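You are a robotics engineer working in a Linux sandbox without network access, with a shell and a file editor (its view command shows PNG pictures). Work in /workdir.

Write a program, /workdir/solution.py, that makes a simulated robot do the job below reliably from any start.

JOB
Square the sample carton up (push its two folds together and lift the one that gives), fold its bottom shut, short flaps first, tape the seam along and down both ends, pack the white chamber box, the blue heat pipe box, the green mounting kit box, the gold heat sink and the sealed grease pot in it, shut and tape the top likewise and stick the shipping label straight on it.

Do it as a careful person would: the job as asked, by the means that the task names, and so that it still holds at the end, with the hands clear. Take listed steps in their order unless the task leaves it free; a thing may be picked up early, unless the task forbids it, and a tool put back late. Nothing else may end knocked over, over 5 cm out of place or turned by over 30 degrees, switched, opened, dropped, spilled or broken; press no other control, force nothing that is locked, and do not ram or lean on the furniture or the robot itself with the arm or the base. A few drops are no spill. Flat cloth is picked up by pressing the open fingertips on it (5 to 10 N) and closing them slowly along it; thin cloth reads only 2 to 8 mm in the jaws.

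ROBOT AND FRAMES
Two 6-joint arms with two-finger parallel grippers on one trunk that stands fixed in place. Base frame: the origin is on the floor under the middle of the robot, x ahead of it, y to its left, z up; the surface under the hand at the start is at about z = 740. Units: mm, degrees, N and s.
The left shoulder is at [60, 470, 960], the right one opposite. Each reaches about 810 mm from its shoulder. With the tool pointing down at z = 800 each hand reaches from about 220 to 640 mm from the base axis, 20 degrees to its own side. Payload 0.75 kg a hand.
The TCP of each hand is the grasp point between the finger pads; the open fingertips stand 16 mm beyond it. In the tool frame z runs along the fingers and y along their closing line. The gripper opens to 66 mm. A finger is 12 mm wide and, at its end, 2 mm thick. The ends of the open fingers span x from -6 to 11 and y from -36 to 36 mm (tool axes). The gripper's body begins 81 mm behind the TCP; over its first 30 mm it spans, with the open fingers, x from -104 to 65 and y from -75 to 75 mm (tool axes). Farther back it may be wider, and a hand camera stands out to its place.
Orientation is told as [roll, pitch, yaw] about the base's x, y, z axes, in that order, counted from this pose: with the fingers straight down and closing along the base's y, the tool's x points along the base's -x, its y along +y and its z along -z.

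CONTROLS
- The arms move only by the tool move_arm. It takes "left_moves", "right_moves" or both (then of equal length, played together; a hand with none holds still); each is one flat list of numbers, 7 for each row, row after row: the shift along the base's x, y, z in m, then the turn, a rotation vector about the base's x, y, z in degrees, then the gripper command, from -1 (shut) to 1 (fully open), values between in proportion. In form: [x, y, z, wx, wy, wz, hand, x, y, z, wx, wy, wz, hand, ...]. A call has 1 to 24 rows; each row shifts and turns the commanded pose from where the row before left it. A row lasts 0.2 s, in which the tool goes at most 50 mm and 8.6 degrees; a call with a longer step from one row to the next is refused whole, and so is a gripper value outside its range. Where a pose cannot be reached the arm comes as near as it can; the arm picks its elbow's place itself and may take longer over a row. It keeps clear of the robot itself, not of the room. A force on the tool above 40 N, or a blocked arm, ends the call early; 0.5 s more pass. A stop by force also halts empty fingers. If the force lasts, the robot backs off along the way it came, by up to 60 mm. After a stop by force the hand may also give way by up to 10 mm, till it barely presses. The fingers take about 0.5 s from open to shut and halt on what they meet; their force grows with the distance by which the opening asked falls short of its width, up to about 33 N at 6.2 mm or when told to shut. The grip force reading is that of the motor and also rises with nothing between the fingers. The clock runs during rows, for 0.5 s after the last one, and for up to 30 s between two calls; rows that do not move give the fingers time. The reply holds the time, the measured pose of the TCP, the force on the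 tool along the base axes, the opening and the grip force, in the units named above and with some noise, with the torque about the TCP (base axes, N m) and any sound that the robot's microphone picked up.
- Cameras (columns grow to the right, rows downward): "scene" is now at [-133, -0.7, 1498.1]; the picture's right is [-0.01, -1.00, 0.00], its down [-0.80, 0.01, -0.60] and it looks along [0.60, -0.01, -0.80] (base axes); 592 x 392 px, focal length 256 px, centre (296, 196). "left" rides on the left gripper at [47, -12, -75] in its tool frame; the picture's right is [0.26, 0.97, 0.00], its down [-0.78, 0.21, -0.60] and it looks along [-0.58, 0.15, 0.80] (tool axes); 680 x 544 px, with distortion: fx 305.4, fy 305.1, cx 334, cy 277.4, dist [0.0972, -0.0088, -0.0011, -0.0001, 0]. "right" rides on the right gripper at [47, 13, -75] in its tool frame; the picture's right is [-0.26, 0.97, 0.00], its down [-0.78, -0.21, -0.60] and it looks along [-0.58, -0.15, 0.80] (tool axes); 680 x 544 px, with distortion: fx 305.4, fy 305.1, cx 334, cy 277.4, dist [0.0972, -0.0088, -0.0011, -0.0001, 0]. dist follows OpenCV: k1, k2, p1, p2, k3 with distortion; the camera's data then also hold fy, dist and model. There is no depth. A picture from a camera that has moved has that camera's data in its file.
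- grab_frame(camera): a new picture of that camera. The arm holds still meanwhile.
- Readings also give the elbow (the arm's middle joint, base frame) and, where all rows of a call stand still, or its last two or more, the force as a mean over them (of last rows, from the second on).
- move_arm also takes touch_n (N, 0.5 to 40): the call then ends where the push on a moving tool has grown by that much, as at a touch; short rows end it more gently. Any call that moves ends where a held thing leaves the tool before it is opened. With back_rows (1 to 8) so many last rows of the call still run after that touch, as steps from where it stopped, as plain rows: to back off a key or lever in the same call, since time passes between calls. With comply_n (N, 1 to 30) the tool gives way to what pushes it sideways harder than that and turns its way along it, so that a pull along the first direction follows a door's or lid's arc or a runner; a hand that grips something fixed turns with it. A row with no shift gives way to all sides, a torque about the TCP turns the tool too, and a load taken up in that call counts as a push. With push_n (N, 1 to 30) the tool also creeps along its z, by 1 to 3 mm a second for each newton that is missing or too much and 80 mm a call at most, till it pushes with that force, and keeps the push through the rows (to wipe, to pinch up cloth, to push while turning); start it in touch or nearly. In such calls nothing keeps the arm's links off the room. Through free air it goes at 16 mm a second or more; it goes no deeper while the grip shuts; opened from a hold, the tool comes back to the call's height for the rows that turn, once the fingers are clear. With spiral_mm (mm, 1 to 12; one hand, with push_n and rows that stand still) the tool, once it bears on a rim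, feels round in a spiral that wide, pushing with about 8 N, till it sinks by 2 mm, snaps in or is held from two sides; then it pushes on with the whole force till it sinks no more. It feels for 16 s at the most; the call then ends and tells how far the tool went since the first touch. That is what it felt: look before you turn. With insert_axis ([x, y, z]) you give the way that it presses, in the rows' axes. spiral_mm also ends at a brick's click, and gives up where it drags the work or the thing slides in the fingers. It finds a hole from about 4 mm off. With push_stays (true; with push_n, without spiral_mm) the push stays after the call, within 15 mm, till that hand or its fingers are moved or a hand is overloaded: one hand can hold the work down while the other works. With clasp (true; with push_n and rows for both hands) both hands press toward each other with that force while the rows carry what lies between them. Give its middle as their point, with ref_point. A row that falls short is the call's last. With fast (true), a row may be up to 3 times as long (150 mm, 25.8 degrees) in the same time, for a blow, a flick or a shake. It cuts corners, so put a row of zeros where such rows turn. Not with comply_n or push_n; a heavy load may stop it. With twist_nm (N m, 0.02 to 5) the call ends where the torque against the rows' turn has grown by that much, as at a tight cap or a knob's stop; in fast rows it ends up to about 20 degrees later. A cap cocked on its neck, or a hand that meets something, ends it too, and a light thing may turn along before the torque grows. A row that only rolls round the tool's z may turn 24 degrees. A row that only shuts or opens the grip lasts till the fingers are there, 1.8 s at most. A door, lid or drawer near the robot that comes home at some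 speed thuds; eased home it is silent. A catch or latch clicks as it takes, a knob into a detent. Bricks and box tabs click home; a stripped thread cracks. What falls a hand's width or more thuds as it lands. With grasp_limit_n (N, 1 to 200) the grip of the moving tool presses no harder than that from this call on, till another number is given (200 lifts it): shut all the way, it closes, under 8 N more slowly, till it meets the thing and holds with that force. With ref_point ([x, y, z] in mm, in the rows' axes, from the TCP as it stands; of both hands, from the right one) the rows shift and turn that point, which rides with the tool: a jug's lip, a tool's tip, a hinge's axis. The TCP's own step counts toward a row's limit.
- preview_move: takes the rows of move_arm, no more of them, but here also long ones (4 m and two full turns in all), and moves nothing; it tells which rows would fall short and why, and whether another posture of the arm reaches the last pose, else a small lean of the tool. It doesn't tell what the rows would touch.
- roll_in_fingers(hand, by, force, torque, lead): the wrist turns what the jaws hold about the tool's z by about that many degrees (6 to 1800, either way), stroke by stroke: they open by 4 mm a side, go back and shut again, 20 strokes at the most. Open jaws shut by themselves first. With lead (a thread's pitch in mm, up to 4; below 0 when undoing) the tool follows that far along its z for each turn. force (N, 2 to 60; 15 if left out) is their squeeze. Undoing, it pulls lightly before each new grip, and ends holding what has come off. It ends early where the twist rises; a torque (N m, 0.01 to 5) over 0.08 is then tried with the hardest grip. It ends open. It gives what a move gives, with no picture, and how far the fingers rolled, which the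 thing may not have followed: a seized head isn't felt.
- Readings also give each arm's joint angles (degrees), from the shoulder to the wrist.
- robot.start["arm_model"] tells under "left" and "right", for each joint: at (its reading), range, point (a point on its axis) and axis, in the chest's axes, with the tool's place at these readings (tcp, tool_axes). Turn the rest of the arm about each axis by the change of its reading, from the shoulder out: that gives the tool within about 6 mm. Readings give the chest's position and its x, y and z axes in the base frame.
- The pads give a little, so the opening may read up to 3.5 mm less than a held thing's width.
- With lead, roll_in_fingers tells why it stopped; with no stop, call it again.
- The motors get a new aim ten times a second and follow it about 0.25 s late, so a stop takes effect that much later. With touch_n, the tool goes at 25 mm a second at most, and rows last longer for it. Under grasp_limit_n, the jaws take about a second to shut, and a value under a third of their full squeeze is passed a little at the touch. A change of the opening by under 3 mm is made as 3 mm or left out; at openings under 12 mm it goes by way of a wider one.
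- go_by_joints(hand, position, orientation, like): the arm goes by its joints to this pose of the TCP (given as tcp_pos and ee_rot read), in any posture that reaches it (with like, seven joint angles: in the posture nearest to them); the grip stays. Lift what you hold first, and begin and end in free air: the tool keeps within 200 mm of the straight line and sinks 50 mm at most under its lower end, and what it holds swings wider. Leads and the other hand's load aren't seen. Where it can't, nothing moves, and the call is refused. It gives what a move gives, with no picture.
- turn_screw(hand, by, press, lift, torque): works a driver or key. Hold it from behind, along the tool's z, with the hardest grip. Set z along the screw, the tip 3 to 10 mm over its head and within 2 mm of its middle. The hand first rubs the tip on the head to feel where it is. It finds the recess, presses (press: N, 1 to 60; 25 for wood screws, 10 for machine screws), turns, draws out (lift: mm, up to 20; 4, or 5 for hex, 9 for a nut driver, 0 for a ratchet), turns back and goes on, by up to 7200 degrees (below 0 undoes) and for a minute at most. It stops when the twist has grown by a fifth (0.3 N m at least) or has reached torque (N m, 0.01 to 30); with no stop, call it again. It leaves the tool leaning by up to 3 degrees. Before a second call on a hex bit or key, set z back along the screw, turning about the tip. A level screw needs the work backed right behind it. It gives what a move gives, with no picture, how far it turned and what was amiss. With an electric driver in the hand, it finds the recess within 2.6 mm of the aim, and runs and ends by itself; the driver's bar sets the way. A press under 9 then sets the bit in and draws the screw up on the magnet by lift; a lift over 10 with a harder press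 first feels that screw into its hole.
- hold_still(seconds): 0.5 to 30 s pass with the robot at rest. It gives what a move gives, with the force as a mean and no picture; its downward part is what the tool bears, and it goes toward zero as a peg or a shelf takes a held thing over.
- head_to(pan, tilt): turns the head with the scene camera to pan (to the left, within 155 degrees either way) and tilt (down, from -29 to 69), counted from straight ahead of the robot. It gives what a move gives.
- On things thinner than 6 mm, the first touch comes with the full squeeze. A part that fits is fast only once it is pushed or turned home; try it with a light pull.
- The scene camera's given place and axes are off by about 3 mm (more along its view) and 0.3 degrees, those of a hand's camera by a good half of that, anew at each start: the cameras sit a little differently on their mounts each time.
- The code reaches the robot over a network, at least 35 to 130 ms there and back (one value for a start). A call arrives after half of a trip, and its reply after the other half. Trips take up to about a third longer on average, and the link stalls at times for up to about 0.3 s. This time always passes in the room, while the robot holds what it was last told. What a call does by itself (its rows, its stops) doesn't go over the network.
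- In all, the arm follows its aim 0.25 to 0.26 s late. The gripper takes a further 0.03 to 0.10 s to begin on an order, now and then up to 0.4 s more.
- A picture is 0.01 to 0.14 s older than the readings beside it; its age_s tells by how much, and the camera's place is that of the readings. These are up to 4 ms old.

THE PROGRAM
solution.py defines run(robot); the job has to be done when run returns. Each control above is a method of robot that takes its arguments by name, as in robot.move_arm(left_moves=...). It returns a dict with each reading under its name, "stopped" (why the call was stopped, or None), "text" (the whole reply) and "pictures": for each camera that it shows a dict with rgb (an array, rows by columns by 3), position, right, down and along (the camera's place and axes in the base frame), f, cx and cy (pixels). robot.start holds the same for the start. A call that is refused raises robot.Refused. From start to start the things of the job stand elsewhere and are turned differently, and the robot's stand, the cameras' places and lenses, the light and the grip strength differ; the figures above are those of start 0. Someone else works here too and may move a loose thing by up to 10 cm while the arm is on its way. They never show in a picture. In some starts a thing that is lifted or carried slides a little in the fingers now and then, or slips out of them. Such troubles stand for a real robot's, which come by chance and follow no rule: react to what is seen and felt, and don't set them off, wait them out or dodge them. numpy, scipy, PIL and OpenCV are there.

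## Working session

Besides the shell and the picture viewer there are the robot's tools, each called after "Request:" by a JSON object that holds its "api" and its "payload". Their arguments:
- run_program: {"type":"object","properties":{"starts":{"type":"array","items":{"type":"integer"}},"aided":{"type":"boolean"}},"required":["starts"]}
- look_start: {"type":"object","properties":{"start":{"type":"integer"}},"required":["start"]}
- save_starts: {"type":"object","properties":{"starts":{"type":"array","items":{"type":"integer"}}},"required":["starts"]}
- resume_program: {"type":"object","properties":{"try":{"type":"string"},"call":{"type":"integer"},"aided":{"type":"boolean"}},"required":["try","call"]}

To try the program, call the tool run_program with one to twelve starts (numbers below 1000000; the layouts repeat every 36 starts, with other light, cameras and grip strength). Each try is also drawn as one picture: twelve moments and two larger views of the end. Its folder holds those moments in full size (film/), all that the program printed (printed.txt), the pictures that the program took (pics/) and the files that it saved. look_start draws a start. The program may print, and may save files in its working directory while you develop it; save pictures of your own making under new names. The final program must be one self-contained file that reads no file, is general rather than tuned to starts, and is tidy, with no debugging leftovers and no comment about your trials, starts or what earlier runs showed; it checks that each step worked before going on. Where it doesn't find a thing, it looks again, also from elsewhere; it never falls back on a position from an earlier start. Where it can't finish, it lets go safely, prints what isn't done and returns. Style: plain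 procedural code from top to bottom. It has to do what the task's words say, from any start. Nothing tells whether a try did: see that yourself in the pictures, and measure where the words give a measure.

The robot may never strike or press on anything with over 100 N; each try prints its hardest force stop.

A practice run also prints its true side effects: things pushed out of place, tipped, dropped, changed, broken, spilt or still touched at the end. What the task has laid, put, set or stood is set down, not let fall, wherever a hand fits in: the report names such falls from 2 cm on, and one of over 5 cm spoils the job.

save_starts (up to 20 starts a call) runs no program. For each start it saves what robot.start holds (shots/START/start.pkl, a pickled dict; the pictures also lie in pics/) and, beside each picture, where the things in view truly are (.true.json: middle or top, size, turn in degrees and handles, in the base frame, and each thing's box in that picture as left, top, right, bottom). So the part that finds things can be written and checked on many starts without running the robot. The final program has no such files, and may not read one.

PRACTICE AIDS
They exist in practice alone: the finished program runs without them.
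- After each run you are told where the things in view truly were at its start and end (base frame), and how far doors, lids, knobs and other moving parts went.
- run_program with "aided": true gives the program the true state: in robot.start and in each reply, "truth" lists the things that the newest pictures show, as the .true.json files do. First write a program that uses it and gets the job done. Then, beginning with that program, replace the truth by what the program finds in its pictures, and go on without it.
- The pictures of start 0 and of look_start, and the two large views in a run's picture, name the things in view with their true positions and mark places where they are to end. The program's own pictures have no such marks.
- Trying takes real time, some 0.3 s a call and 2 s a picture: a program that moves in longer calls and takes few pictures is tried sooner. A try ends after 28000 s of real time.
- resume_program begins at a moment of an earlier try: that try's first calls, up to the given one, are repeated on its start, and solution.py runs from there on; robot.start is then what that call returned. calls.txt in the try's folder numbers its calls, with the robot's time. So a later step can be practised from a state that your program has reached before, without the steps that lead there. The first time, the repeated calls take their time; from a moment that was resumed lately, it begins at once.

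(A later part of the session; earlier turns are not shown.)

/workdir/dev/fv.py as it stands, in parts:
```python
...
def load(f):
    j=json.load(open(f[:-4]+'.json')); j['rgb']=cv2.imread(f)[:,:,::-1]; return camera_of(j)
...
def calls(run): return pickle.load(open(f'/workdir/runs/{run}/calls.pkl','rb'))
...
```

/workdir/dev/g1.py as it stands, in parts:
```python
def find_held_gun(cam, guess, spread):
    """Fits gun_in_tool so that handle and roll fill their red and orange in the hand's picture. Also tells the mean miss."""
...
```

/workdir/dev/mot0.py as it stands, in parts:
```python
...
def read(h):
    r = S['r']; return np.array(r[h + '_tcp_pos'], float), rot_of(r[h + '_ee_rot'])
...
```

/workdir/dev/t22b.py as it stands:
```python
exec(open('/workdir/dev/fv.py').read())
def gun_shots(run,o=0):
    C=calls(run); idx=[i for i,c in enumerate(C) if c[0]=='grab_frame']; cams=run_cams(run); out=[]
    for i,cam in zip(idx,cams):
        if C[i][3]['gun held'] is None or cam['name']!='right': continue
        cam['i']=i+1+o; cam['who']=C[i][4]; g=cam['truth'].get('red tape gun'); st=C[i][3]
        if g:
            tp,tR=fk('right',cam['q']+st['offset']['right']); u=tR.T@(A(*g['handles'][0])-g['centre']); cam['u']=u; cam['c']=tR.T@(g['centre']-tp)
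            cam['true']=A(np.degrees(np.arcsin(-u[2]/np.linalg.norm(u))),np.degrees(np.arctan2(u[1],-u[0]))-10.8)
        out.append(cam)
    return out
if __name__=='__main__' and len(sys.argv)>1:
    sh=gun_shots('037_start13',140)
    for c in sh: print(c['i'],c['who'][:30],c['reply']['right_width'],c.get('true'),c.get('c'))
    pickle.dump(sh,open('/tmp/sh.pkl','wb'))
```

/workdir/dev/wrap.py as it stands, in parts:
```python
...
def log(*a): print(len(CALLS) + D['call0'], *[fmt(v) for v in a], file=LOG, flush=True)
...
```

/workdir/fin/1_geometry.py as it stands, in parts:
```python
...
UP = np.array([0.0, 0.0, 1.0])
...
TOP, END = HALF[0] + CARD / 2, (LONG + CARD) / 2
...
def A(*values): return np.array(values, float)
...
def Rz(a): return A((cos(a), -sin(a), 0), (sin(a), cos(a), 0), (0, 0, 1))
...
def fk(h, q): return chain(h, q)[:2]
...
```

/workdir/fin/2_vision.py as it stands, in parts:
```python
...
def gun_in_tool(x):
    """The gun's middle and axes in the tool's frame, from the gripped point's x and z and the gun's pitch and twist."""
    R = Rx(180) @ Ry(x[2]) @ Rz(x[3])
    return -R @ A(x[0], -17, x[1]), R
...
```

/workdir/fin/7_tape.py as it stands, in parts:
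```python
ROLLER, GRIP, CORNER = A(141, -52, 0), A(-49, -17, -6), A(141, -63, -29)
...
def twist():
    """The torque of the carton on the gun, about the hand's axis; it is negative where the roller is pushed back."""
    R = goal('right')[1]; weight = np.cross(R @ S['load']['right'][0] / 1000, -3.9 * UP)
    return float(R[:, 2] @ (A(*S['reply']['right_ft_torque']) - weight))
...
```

```bash
cd /workdir; cat > dev/t27.py <<'E'
exec(open('/workdir/dev/fv.py').read())
"""far wall: twist() at contact, at the end of the long call and later"""
for pat in sys.argv[1:]:
  for run in sorted(glob.glob(f'/workdir/runs/{pat}'),key=lambda s:int(s.split('t')[-1])):
    C=[c for c in calls(run.split('/')[-1])]; L=[l.split(' ',1)[1] for l in open(run+'/log.txt') if ' tape [' in l]; prev=None; k=0; out=None
    for i,(name,kw,r,st,who) in enumerate(C):
        if name!='move_arm' or 'right_moves' not in kw or st['gun held'] is None or not who.startswith('roll'): continue
        cp,cR,_=st['carton']; m,G=gun_in_tool(st['gun held']); R=fk('right',st['goal']['right'])[1]; tw=R[:,2]@(A(*r['right_ft_torque'])-np.cross(R@m/1000,-3.9*UP))
        rise=np.degrees(np.arctan2(*(cR.T@R@G@A(-1,0,0))[[2,0]]*A(1,-1)))%360; g={t['name']:t for t in r.get('truth',[])}.get('red tape gun')
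        if g: u=cR.T@(A(*g['handles'][0])-g['centre']); tr=np.degrees(np.arctan2(u[2],-u[0]))+10.8; Gt=A((0,1,0),(0,0,-1),(-1,0,0))@Rz(90-tr); p=cR.T@(A(*g['centre'])-cp)+Gt@ROLLER-A(0,0,TOP)
        if prev and 'roll_until<up_far' in prev[0] and who.startswith('roll<up_far') and rise-prev[2]>4 and g:
            print(run[-7:],'top' if cp[2]<800 else 'bot',i+1,f'ff {r["right_finger_force"]:.0f} rise {prev[2]:.0f} wind {rise-prev[2]:.0f} cock {rise-tr:.0f} touchT {prev[1]:.2f} T {tw:.2f} z {prev[3]:.0f}->{p[2]:.0f} x {p[0]:.0f}',r['text'].count('rip'))
        prev=(who,tw,rise,p[2])
E
python3 dev/t27.py '036_start*' '037*' '034*'
```

```text
_start0 bot 195 ff 33 rise 128 wind 10 cock 11 touchT -0.43 T -0.74 z -59->-16 x 138 1
_start0 top 381 ff 32 rise 128 wind 10 cock 11 touchT -0.48 T -0.78 z -70->-31 x 138 3
_start0 top 455 ff 33 rise 128 wind 10 cock 10 touchT -0.42 T -0.72 z -68->-30 x 133 2
_start1 bot 221 ff 33 rise 128 wind 10 cock 9 touchT -0.30 T -0.47 z -58->-7 x 136 1
_start1 bot 284 ff 34 rise 128 wind 10 cock 11 touchT -0.35 T -0.57 z -61->-12 x 137 0
_start7 bot 202 ff 33 rise 128 wind 10 cock 12 touchT -0.45 T -0.77 z -61->-15 x 137 1
_start7 top 370 ff 33 rise 128 wind 10 cock 11 touchT -0.36 T -0.83 z -74->-32 x 138 3
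start10 bot 187 ff 29 rise 128 wind 12 cock 10 touchT -0.32 T -0.66 z -55->-7 x 138 1
start10 top 360 ff 29 rise 128 wind 12 cock 11 touchT -0.33 T -0.66 z -53->-8 x 140 2
start10 top 417 ff 29 rise 128 wind 12 cock 10 touchT -0.38 T -0.71 z -53->-6 x 139 2
start12 bot 208 ff 33 rise 128 wind 10 cock 17 touchT -0.31 T -0.63 z -71->-35 x 136 0
start12 bot 275 ff 33 rise 128 wind 10 cock 11 touchT -0.45 T -0.75 z -60->-15 x 137 1
start13 bot 161 ff 23 rise 128 wind 16 cock 18 touchT -0.42 T -0.68 z -58->-17 x 133 1
start13 bot 226 ff 23 rise 128 wind 16 cock 18 touchT -0.32 T -0.71 z -62->-20 x 131 1
start14 bot 217 ff 29 rise 128 wind 12 cock 13 touchT -0.35 T -0.70 z -52->-10 x 132 1
start14 bot 281 ff 29 rise 128 wind 12 cock 14 touchT -0.33 T -0.74 z -53->-12 x 134 1
start14 top 453 ff 29 rise 128 wind 12 cock 15 touchT -0.34 T -0.79 z -49->-16 x 135 3
start17 bot 210 ff 33 rise 128 wind 10 cock 10 touchT -0.40 T -0.70 z -54->-13 x 135 1
start17 top 387 ff 33 rise 128 wind 10 cock 11 touchT -0.43 T -0.79 z -50->-12 x 135 2
start20 bot 174 ff 28 rise 128 wind 12 cock 16 touchT -0.37 T -0.67 z -58->-22 x 138 1
start20 top 349 ff 28 rise 128 wind 13 cock 12 touchT -0.35 T -0.58 z -56->-13 x 137 2
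start20 top 415 ff 28 rise 128 wind 12 cock 14 touchT -0.35 T -0.52 z -68->-27 x 136 2
start27 bot 172 ff 33 rise 128 wind 10 cock 13 touchT -0.33 T -0.66 z -58->-19 x 131 1
start31 bot 171 ff 33 rise 128 wind 10 cock 11 touchT -0.30 T -0.72 z -50->-10 x 136 2
start31 top 353 ff 33 rise 128 wind 10 cock 11 touchT -0.37 T -0.86 z -49->-10 x 134 2
start31 top 415 ff 33 rise 128 wind 10 cock 12 touchT -0.42 T -0.74 z -48->-9 x 135 2
```

```bash
cd /workdir; cat > dev/t28.py <<'E'
exec(open('/workdir/dev/fv.py').read())
"""near wall"""
for pat in sys.argv[1:]:
  for run in sorted(glob.glob(f'/workdir/runs/{pat}'),key=lambda s:int(s.split('t')[-1])):
    C=[c for c in calls(run.split('/')[-1])]; L=[l.split() for l in open(run+'/log.txt') if ' tape [' in l]; prev=None; k=0; out=None
    for i,(name,kw,r,st,who) in enumerate(C):
        if name!='move_arm' or 'right_moves' not in kw or st['gun held'] is None or not who.startswith('roll'): continue
        cp,cR,_=st['carton']; m,G=gun_in_tool(st['gun held']); R=fk('right',st['goal']['right'])[1]; tw=R[:,2]@(A(*r['right_ft_torque'])-np.cross(R@m/1000,-3.9*UP))
        rise=np.degrees(np.arctan2(*(cR.T@R@G@A(-1,0,0))[[2,0]]*A(1,-1))); g={t['name']:t for t in r.get('truth',[])}.get('red tape gun')
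        if g: u=cR.T@(A(*g['handles'][0])-g['centre']); tr=np.degrees(np.arctan2(u[2],-u[0]))+10.8; Gt=A((0,1,0),(0,0,-1),(-1,0,0))@Rz(90-tr); p=cR.T@(A(*g['centre'])-cp)+Gt@ROLLER-A(0,1.5*u[1],TOP)
        if prev and 'roll_until<down' in prev[0] and who.startswith('roll<down') and g:
            res=next((l[17:20] for l in L if int(l[0])>i),'')
            print(run[-7:],'top' if cp[2]<800 else 'bot',i+1,f'ff {r["right_finger_force"]:.0f} rise {prev[2]:.0f}->{rise:.0f} cock {prev[4]:.0f}->{rise-tr:.0f} T {prev[1]:.2f}->{tw:.2f} z {prev[3][2]:.0f}->{p[2]:.0f} x {prev[3][0]:.0f}->{p[0]:.0f} y {prev[3][1]:.0f}->{p[1]:.0f}',r['text'].count('rip'),*res)
        prev=(who,tw,rise,p,rise-tr)
E
python3 dev/t28.py '036_start*'; python3 dev/gl.py 036_start0 385 413 | cut -c1-125;  python3 dev/gl.py 036_start14 222 245 | cut -c1-125 | tail -22
```

```text
_start0 bot 211 ff 33 rise 15->11 cock -2->-4 T 0.38->0.36 z -16->-54 x -133->-133 y 11->1 2 26 23 23]
_start0 top 405 ff 33 rise 15->23 cock -4->-6 T 0.34->0.54 z -29->-50 x -133->-130 y 4->3 2 12 8 5]
_start0 top 479 ff 34 rise 15->24 cock -2->-2 T 0.39->0.38 z -23->-48 x -140->-128 y 2->1 1 13 12 10]
_start1 bot 237 ff 33 rise 15->11 cock -2->-4 T 0.45->0.44 z -14->-52 x -135->-134 y 5->2 2 28 28 26]
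_start1 bot 300 ff 32 rise 15->11 cock -3->-3 T 0.34->0.36 z -19->-53 x -137->-134 y 30->23 0 28 28 25]
_start7 bot 219 ff 33 rise 15->11 cock -4->-6 T 0.47->0.44 z -15->-55 x -135->-135 y 2->-4 2 41 39 35]
_start7 top 399 ff 33 rise 15->23 cock -4->-5 T 0.33->0.50 z -27->-48 x -134->-134 y 12->7 1 34 34 29]
start10 bot 203 ff 29 rise 15->10 cock -4->-8 T 0.42->0.47 z -17->-57 x -132->-133 y 4->1 2 43 41 40]
start10 top 375 ff 29 rise 17->25 cock -4->-10 T 0.39->0.62 z -24->-57 x -132->-131 y 29->15 0 -2 -2 21]
start10 top 429 ff 29 rise 17->25 cock -4->-9 T 0.41->0.59 z -18->-51 x -131->-131 y 9->-12 2 33 32 30]
start13 bot 183 ff 23 rise 15->7 cock -7->-14 T 0.41->0.50 z -26->-70 x -141->-139 y 22->17 0 0 0 0]
start13 bot 249 ff 23 rise 15->7 cock -7->-14 T 0.39->0.47 z -28->-70 x -140->-140 y 0->-3 1 41 37 4]
start14 bot 295 ff 29 rise 15->10 cock -1->-2 T 0.34->0.34 z -12->-45 x -138->-135 y 5->-6 2 32 29 26]
start14 top 468 ff 29 rise 17->24 cock -2->2 T 0.38->-0.37 z -12->2 x -139->-133 y 6->-7 1 23 21 19]
start17 bot 229 ff 33 rise 15->11 cock -2->-4 T 0.42->0.39 z -16->-54 x -137->-137 y -0->-5 2 39 37 35]
start17 top 404 ff 33 rise 16->25 cock -2->-6 T 0.48->0.47 z -11->-43 x -136->-137 y 6->-25 2 29 27 20]
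start20 bot 195 ff 29 rise 15->10 cock -2->-7 T 0.40->0.35 z -13->-53 x -134->-134 y -0->-3 2 39 37 33]
start20 top 368 ff 28 rise 17->23 cock -2->-7 T 0.33->0.59 z -16->-45 x -134->-134 y 1->-25 0 -1 0 20]
start20 top 439 ff 28 rise 15->21 cock -2->-7 T 0.35->0.42 z -19->-48 x -135->-131 y 10->2 2 25 24 21]
start27 bot 187 ff 33 rise 15->11 cock -1->-3 T 0.40->0.33 z -10->-46 x -140->-140 y 4->1 2 26 25 23]
start31 bot 186 ff 34 rise 15->11 cock -2->-3 T 0.38->0.25 z -12->-49 x -137->-136 y 10->-9 1 40 39 37]
start31 top 427 ff 33 rise 17->25 cock -2->-7 T 0.48->0.52 z -9->-43 x -134->-136 y 20->-5 2 30 31 31]
385 cmd [95 -5 35] 138 bel [105 -12 10] 135 true [135 -4 -15] 126 piv 2 y-2 t91 c[4 -1] T -0.82 23.4  rip
386 cmd [95 -5 39] 138 bel [105 -12 13] 135 true [133 -4 -11] 127 piv 1 y-2 t91 c[4 -1] T -0.83 23.4 
387 cmd [95 -5 43] 138 bel [105 -11 22] 136 true [133 -5 -1] 127 piv 1 y-2 t91 c[4 -1] T -0.72 23.4 
388 cmd [95 -5 47] 138 bel [101 -10 32] 137 true [127 -2 8] 129 piv 1 y-1 t92 c[4 -1] T -0.32 23.4  rip
389 cmd [78 -5 -4] 94 bel [73 -2 7] 96 true [61 -3 16] 102 piv 1 y-6 t91 c[4 -1] T 0.52 22.6  rip
393 cmd [-125 -5 -19] 39 bel [-31 4 -1] 61 true [-9 -3 13] 55 piv -1 y-1 t90 c[4 -1] T -0.84 23.0  rip, rip
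394 cmd [-125 -5 -19] 39 bel [-119 -3 -14] 37 true [-99 -6 14] 28 piv -2 y-2 t91 c[4 -1] T -0.90 23.6  rip, rip
395 cmd [-130 -5 -19] 39 bel [-123 -2 -14] 37 true [-106 -6 11] 29 piv -3 y-2 t91 c[4 -1] T -0.93 23.6  rip
396 cmd [-134 -5 -19] 39 bel [-127 -2 -14] 37 true [-109 -4 12] 28 piv -2 y-2 t91 c[4 -1] T -0.92 23.6 
397 cmd [-138 -5 -19] 39 bel [-131 -2 -14] 37 true [-113 -6 12] 28 piv -3 y-2 t91 c[4 -1] T -0.89 23.6 
398 cmd [-142 -5 -19] 39 bel [-136 -3 -15] 37 true [-118 -7 11] 29 piv -3 y-2 t91 c[4 -1] T -0.86 23.6 
399 cmd [-146 -5 -19] 39 bel [-151 -7 -32] 40 true [-158 -4 -32] 43 piv -2 y-2 t89 c[4 -1] T 0.17 21.9 
400 cmd [-143 7 -14] 18 bel [-141 4 -29] 19 true [-148 5 -33] 22 piv -3 y-2 t90 c[4 -1] T 0.16 22.0 
401 cmd [-137 7 -10] 17 bel [-136 0 -28] 18 true [-142 2 -33] 20 piv -3 y-3 t89 c[4 -1] T 0.39 22.0 
402 cmd [-133 7 -8] 16 bel [-132 3 -26] 17 true [-139 5 -30] 20 piv -2 y-2 t89 c[4 -1] T 0.37 22.0 
403 cmd [-129 7 -6] 15 bel [-131 3 -24] 17 true [-136 4 -29] 19 piv -2 y-2 t89 c[4 -1] T 0.47 22.0 
404 cmd [-125 7 -3] 15 bel [-131 2 -23] 17 true [-137 5 -28] 19 piv -2 y-2 t89 c[4 -1] T 0.58 22.0 
405 cmd [-111 7 -30] 23 bel [-126 6 -43] 26 true [-137 4 -50] 29 piv -2 y-2 t90 c[6 -1] T 0.76 22.2  rip, rip
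406 cmd [-107 7 -30] 28 bel [-122 3 -49] 31 true [-138 -2 -59] 36 piv -4 y-3 t89 c[7 -1] T 0.83 22.4  snap, rip
407 cmd [-103 7 -32] 34 bel [-117 3 -51] 36 true [-138 1 -60] 43 piv -3 y-4 t89 c[7 -1] T 0.81 22.8 
408 cmd [-100 7 -34] 39 bel [-116 2 -53] 42 true [-137 0 -62] 48 piv -3 y-4 t88 c[7 -1] T 0.84 23.0  snap
409 cmd [-153 7 34] 42 bel [-156 3 17] 43 true [-172 7 12] 48 piv -2 y-3 t89 c[7 -1] T 0.25 22.4 
225 cmd [-128 -5 -21] 40 bel [-36 -2 1] 61 true [-20 10 11] 56 piv 4 y6 t92 c[-5 -6] T -0.74 22.4  rip, rip, rip
226 cmd [-128 -5 -21] 40 bel [-119 -3 -7] 38 true [-107 8 11] 32 piv 2 y2 t89 c[-5 -6] T -0.72 22.6  rip, rip, rip
227 cmd [-133 -5 -21] 40 bel [-124 -3 -7] 38 true [-111 7 11] 32 piv 1 y2 t89 c[-5 -6] T -0.74 22.6 
228 cmd [-137 -5 -21] 40 bel [-128 -3 -8] 38 true [-115 7 11] 32 piv 1 y1 t89 c[-5 -6] T -0.71 22.6 
229 cmd [-141 -5 -21] 40 bel [-132 -3 -7] 38 true [-120 8 11] 32 piv 2 y2 t89 c[-5 -6] T -0.65 22.6 
230 cmd [-145 -5 -21] 40 bel [-144 -8 -23] 41 true [-144 1 -18] 41 piv -0 y-1 t88 c[-5 -6] T 0.21 21.6 
231 cmd [-139 7 -14] 15 bel [-137 5 -19] 16 true [-138 15 -16] 16 piv -0 y-1 t87 c[-5 -6] T 0.32 21.6 
232 cmd [-133 7 -10] 15 bel [-132 5 -13] 16 true [-133 15 -10] 16 piv 0 y-0 t87 c[-5 -6] T 0.34 21.6 
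233 cmd [-129 7 -8] 15 bel [-132 5 -11] 16 true [-135 14 -10] 17 piv 0 y-0 t87 c[-5 -6] T 0.53 21.6 
234 cmd [-125 7 -6] 15 bel [-130 6 -7] 16 true [-134 11 -7] 17 piv -0 y-1 t88 c[-5 -6] T 0.51 21.8 
235 cmd [-121 7 -3] 15 bel [-128 6 -2] 16 true [-131 2 -2] 17 piv -3 y-3 t89 c[-5 -6] T 0.50 21.8  rip
236 cmd [-117 7 -1] 15 bel [-124 7 2] 16 true [-129 1 2] 17 piv -3 y-3 t89 c[-5 -6] T 0.43 21.8 
237 cmd [-113 7 2] 15 bel [-123 7 4] 16 true [-128 1 2] 17 piv -3 y-3 t89 c[-5 -6] T 0.52 21.8 
238 cmd [-109 7 4] 15 bel [-107 8 12] 15 true [-112 -11 10] 16 piv -8 y-7 t90 c[-5 -6] T -0.01 21.8 
239 cmd [-105 7 6] 15 bel [-103 7 11] 15 true [-109 -10 10] 16 piv -7 y-7 t90 c[-5 -6] T 0.10 21.8 
240 cmd [-101 7 9] 15 bel [-99 6 11] 15 true [-105 -11 11] 16 piv -7 y-7 t90 c[-5 -6] T 0.16 21.8 
241 cmd [-97 7 11] 15 bel [-95 6 10] 16 true [-101 -10 10] 16 piv -7 y-7 t90 c[-5 -6] T 0.30 21.8 
242 cmd [-93 7 14] 15 bel [-92 6 12] 16 true [-98 -10 11] 17 piv -7 y-7 t89 c[-5 -6] T 0.35 21.8 
243 cmd [-89 7 16] 15 bel [-88 5 14] 16 true [-92 -11 15] 16 piv -7 y-8 t89 c[-5 -6] T 0.31 21.8  snap
244 cmd [-85 7 18] 15 bel [-83 5 17] 16 true [-90 -11 16] 17 piv -7 y-8 t89 c[-5 -6] T 0.31 21.8 
245 cmd [-81 7 21] 15 bel [-79 5 19] 16 true [-84 -13 20] 16 piv -8 y-7 t89 c[-5 -6] T 0.34 21.8 
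```

```bash
cd /workdir; cat > dev/t29.py <<'E'
exec(open('/workdir/dev/t22b.py').read().split('if __name__')[0])
exec(open('/workdir/dev/g1.py').read())
for c in pickle.load(open('/tmp/sh.pkl','rb')):
    if c['i'] not in (150,155,167,176,178,188,194,202,204,211,249,254,279,281,297,299,309,311,316): continue
    if 'measure' in c['who']: x0,m=find_held_gun(c,A(-52,-6,-4,0),A(8,4,10,0.2)); continue
    x,m=find_held_gun(c,A(*x0[:3],10*np.round(c['true'][1]/15)),A(2,0.5,6,10)); x0=x
    st=c['state']; cp,cR,_=st['carton']; p,R=fk('right',c['q']+st['offset']['right']); mid,G=gun_in_tool(x); b=cR.T@(p+R@(mid+G@ROLLER)-cp)-TOP*UP
    g=c['truth']['red tape gun']; u=cR.T@(A(*g['handles'][0])-g['centre']); tr=np.degrees(np.arctan2(u[2],-u[0]))+10.8; Gt=A((0,1,0),(0,0,-1),(-1,0,0))@Rz(90-tr); t=cR.T@(A(*g['centre'])-cp)+Gt@ROLLER-A(0,1.5*u[1],TOP)
    print(c['i'],x,round(m,2),'seen',b,'true-seen',t-b)
E
python3 dev/t29.py
```

```text
155 [-54.5  -5.3  -1.8  -1.1] 0.13 seen [157.6   2.2 -67. ] true-seen [-0.8 -2.3  0.3]
167 [-57.6  -5.6  -0.7  14.3] 0.15 seen [135.6   7.3 -18.8] true-seen [-3.1 -5.4  2.8]
176 [-58.2  -5.6  -0.3  14.1] 0.18 seen [126.1  10.6   6.1] true-seen [-4.3 -3.1  3.9]
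178 [-60.9  -5.6   0.4   0.4] 0.03 seen [58.1 15.1 10.2] true-seen [-6.5 -2.   2. ]
188 [-58.2  -4.5  -3.3  10.6] 0.08 seen [-102.6    3.5   12.2] true-seen [-9.9 -3.6 -4.1]
194 [-58.   -3.3  -5.3  -3.9] 0.09 seen [-161.7   -4.1  -34.9] true-seen [-6.3 -6.1 -1.4]
202 [-58.   -3.6  -5.9  -3.9] 0.07 seen [-132.1    3.2  -23.2] true-seen [-6.6 -1.7 -2.6]
204 [-57.8  -3.4  -6.7 -10. ] 0.16 seen [-132.4    1.4  -63.9] true-seen [-6.4 -3.2 -3. ]
211 [-57.5  -2.9  -5.5 -12.6] 0.1 seen [-132.6    5.8  -60.7] true-seen [-6.  -6.9 -2.2]
254 [-53.3  -6.8  -4.7  -2. ] 0.15 seen [156.5   2.1 -65.1] true-seen [ 3.1  1.3 -0.7]
279 [-56.1  -6.2  -2.2  16. ] 0.17 seen [127.6  12.    4.1] true-seen [-4.6 -3.6  4.2]
281 [-58.4  -6.   -1.3   0.5] 0.07 seen [57.4 20.4 11.1] true-seen [-7.  -5.5  1.4]
297 [-56.9  -5.3  -1.8  11. ] 0.05 seen [-117.8   19.5   12.1] true-seen [-7.8 -5.9 -3.1]
299 [-57.7  -4.3  -1.7  -4.6] 0.1 seen [-166.8   18.   -37.8] true-seen [-7.6 -5.7 -3. ]
309 [-56.7  -3.2  -2.   -4.9] 0.11 seen [-135.1   27.4  -21.9] true-seen [-6.7 -6.3 -4.5]
311 [-55.6  -2.3  -3.6 -11.1] 0.18 seen [-135.3   22.1  -61.3] true-seen [-4.5 -8.4 -5.1]
316 [-55.2  -1.9  -2.7 -11.9] 0.17 seen [-168.9   26.3   22.6] true-seen [ -7.3 -12.2  -5.9]
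```

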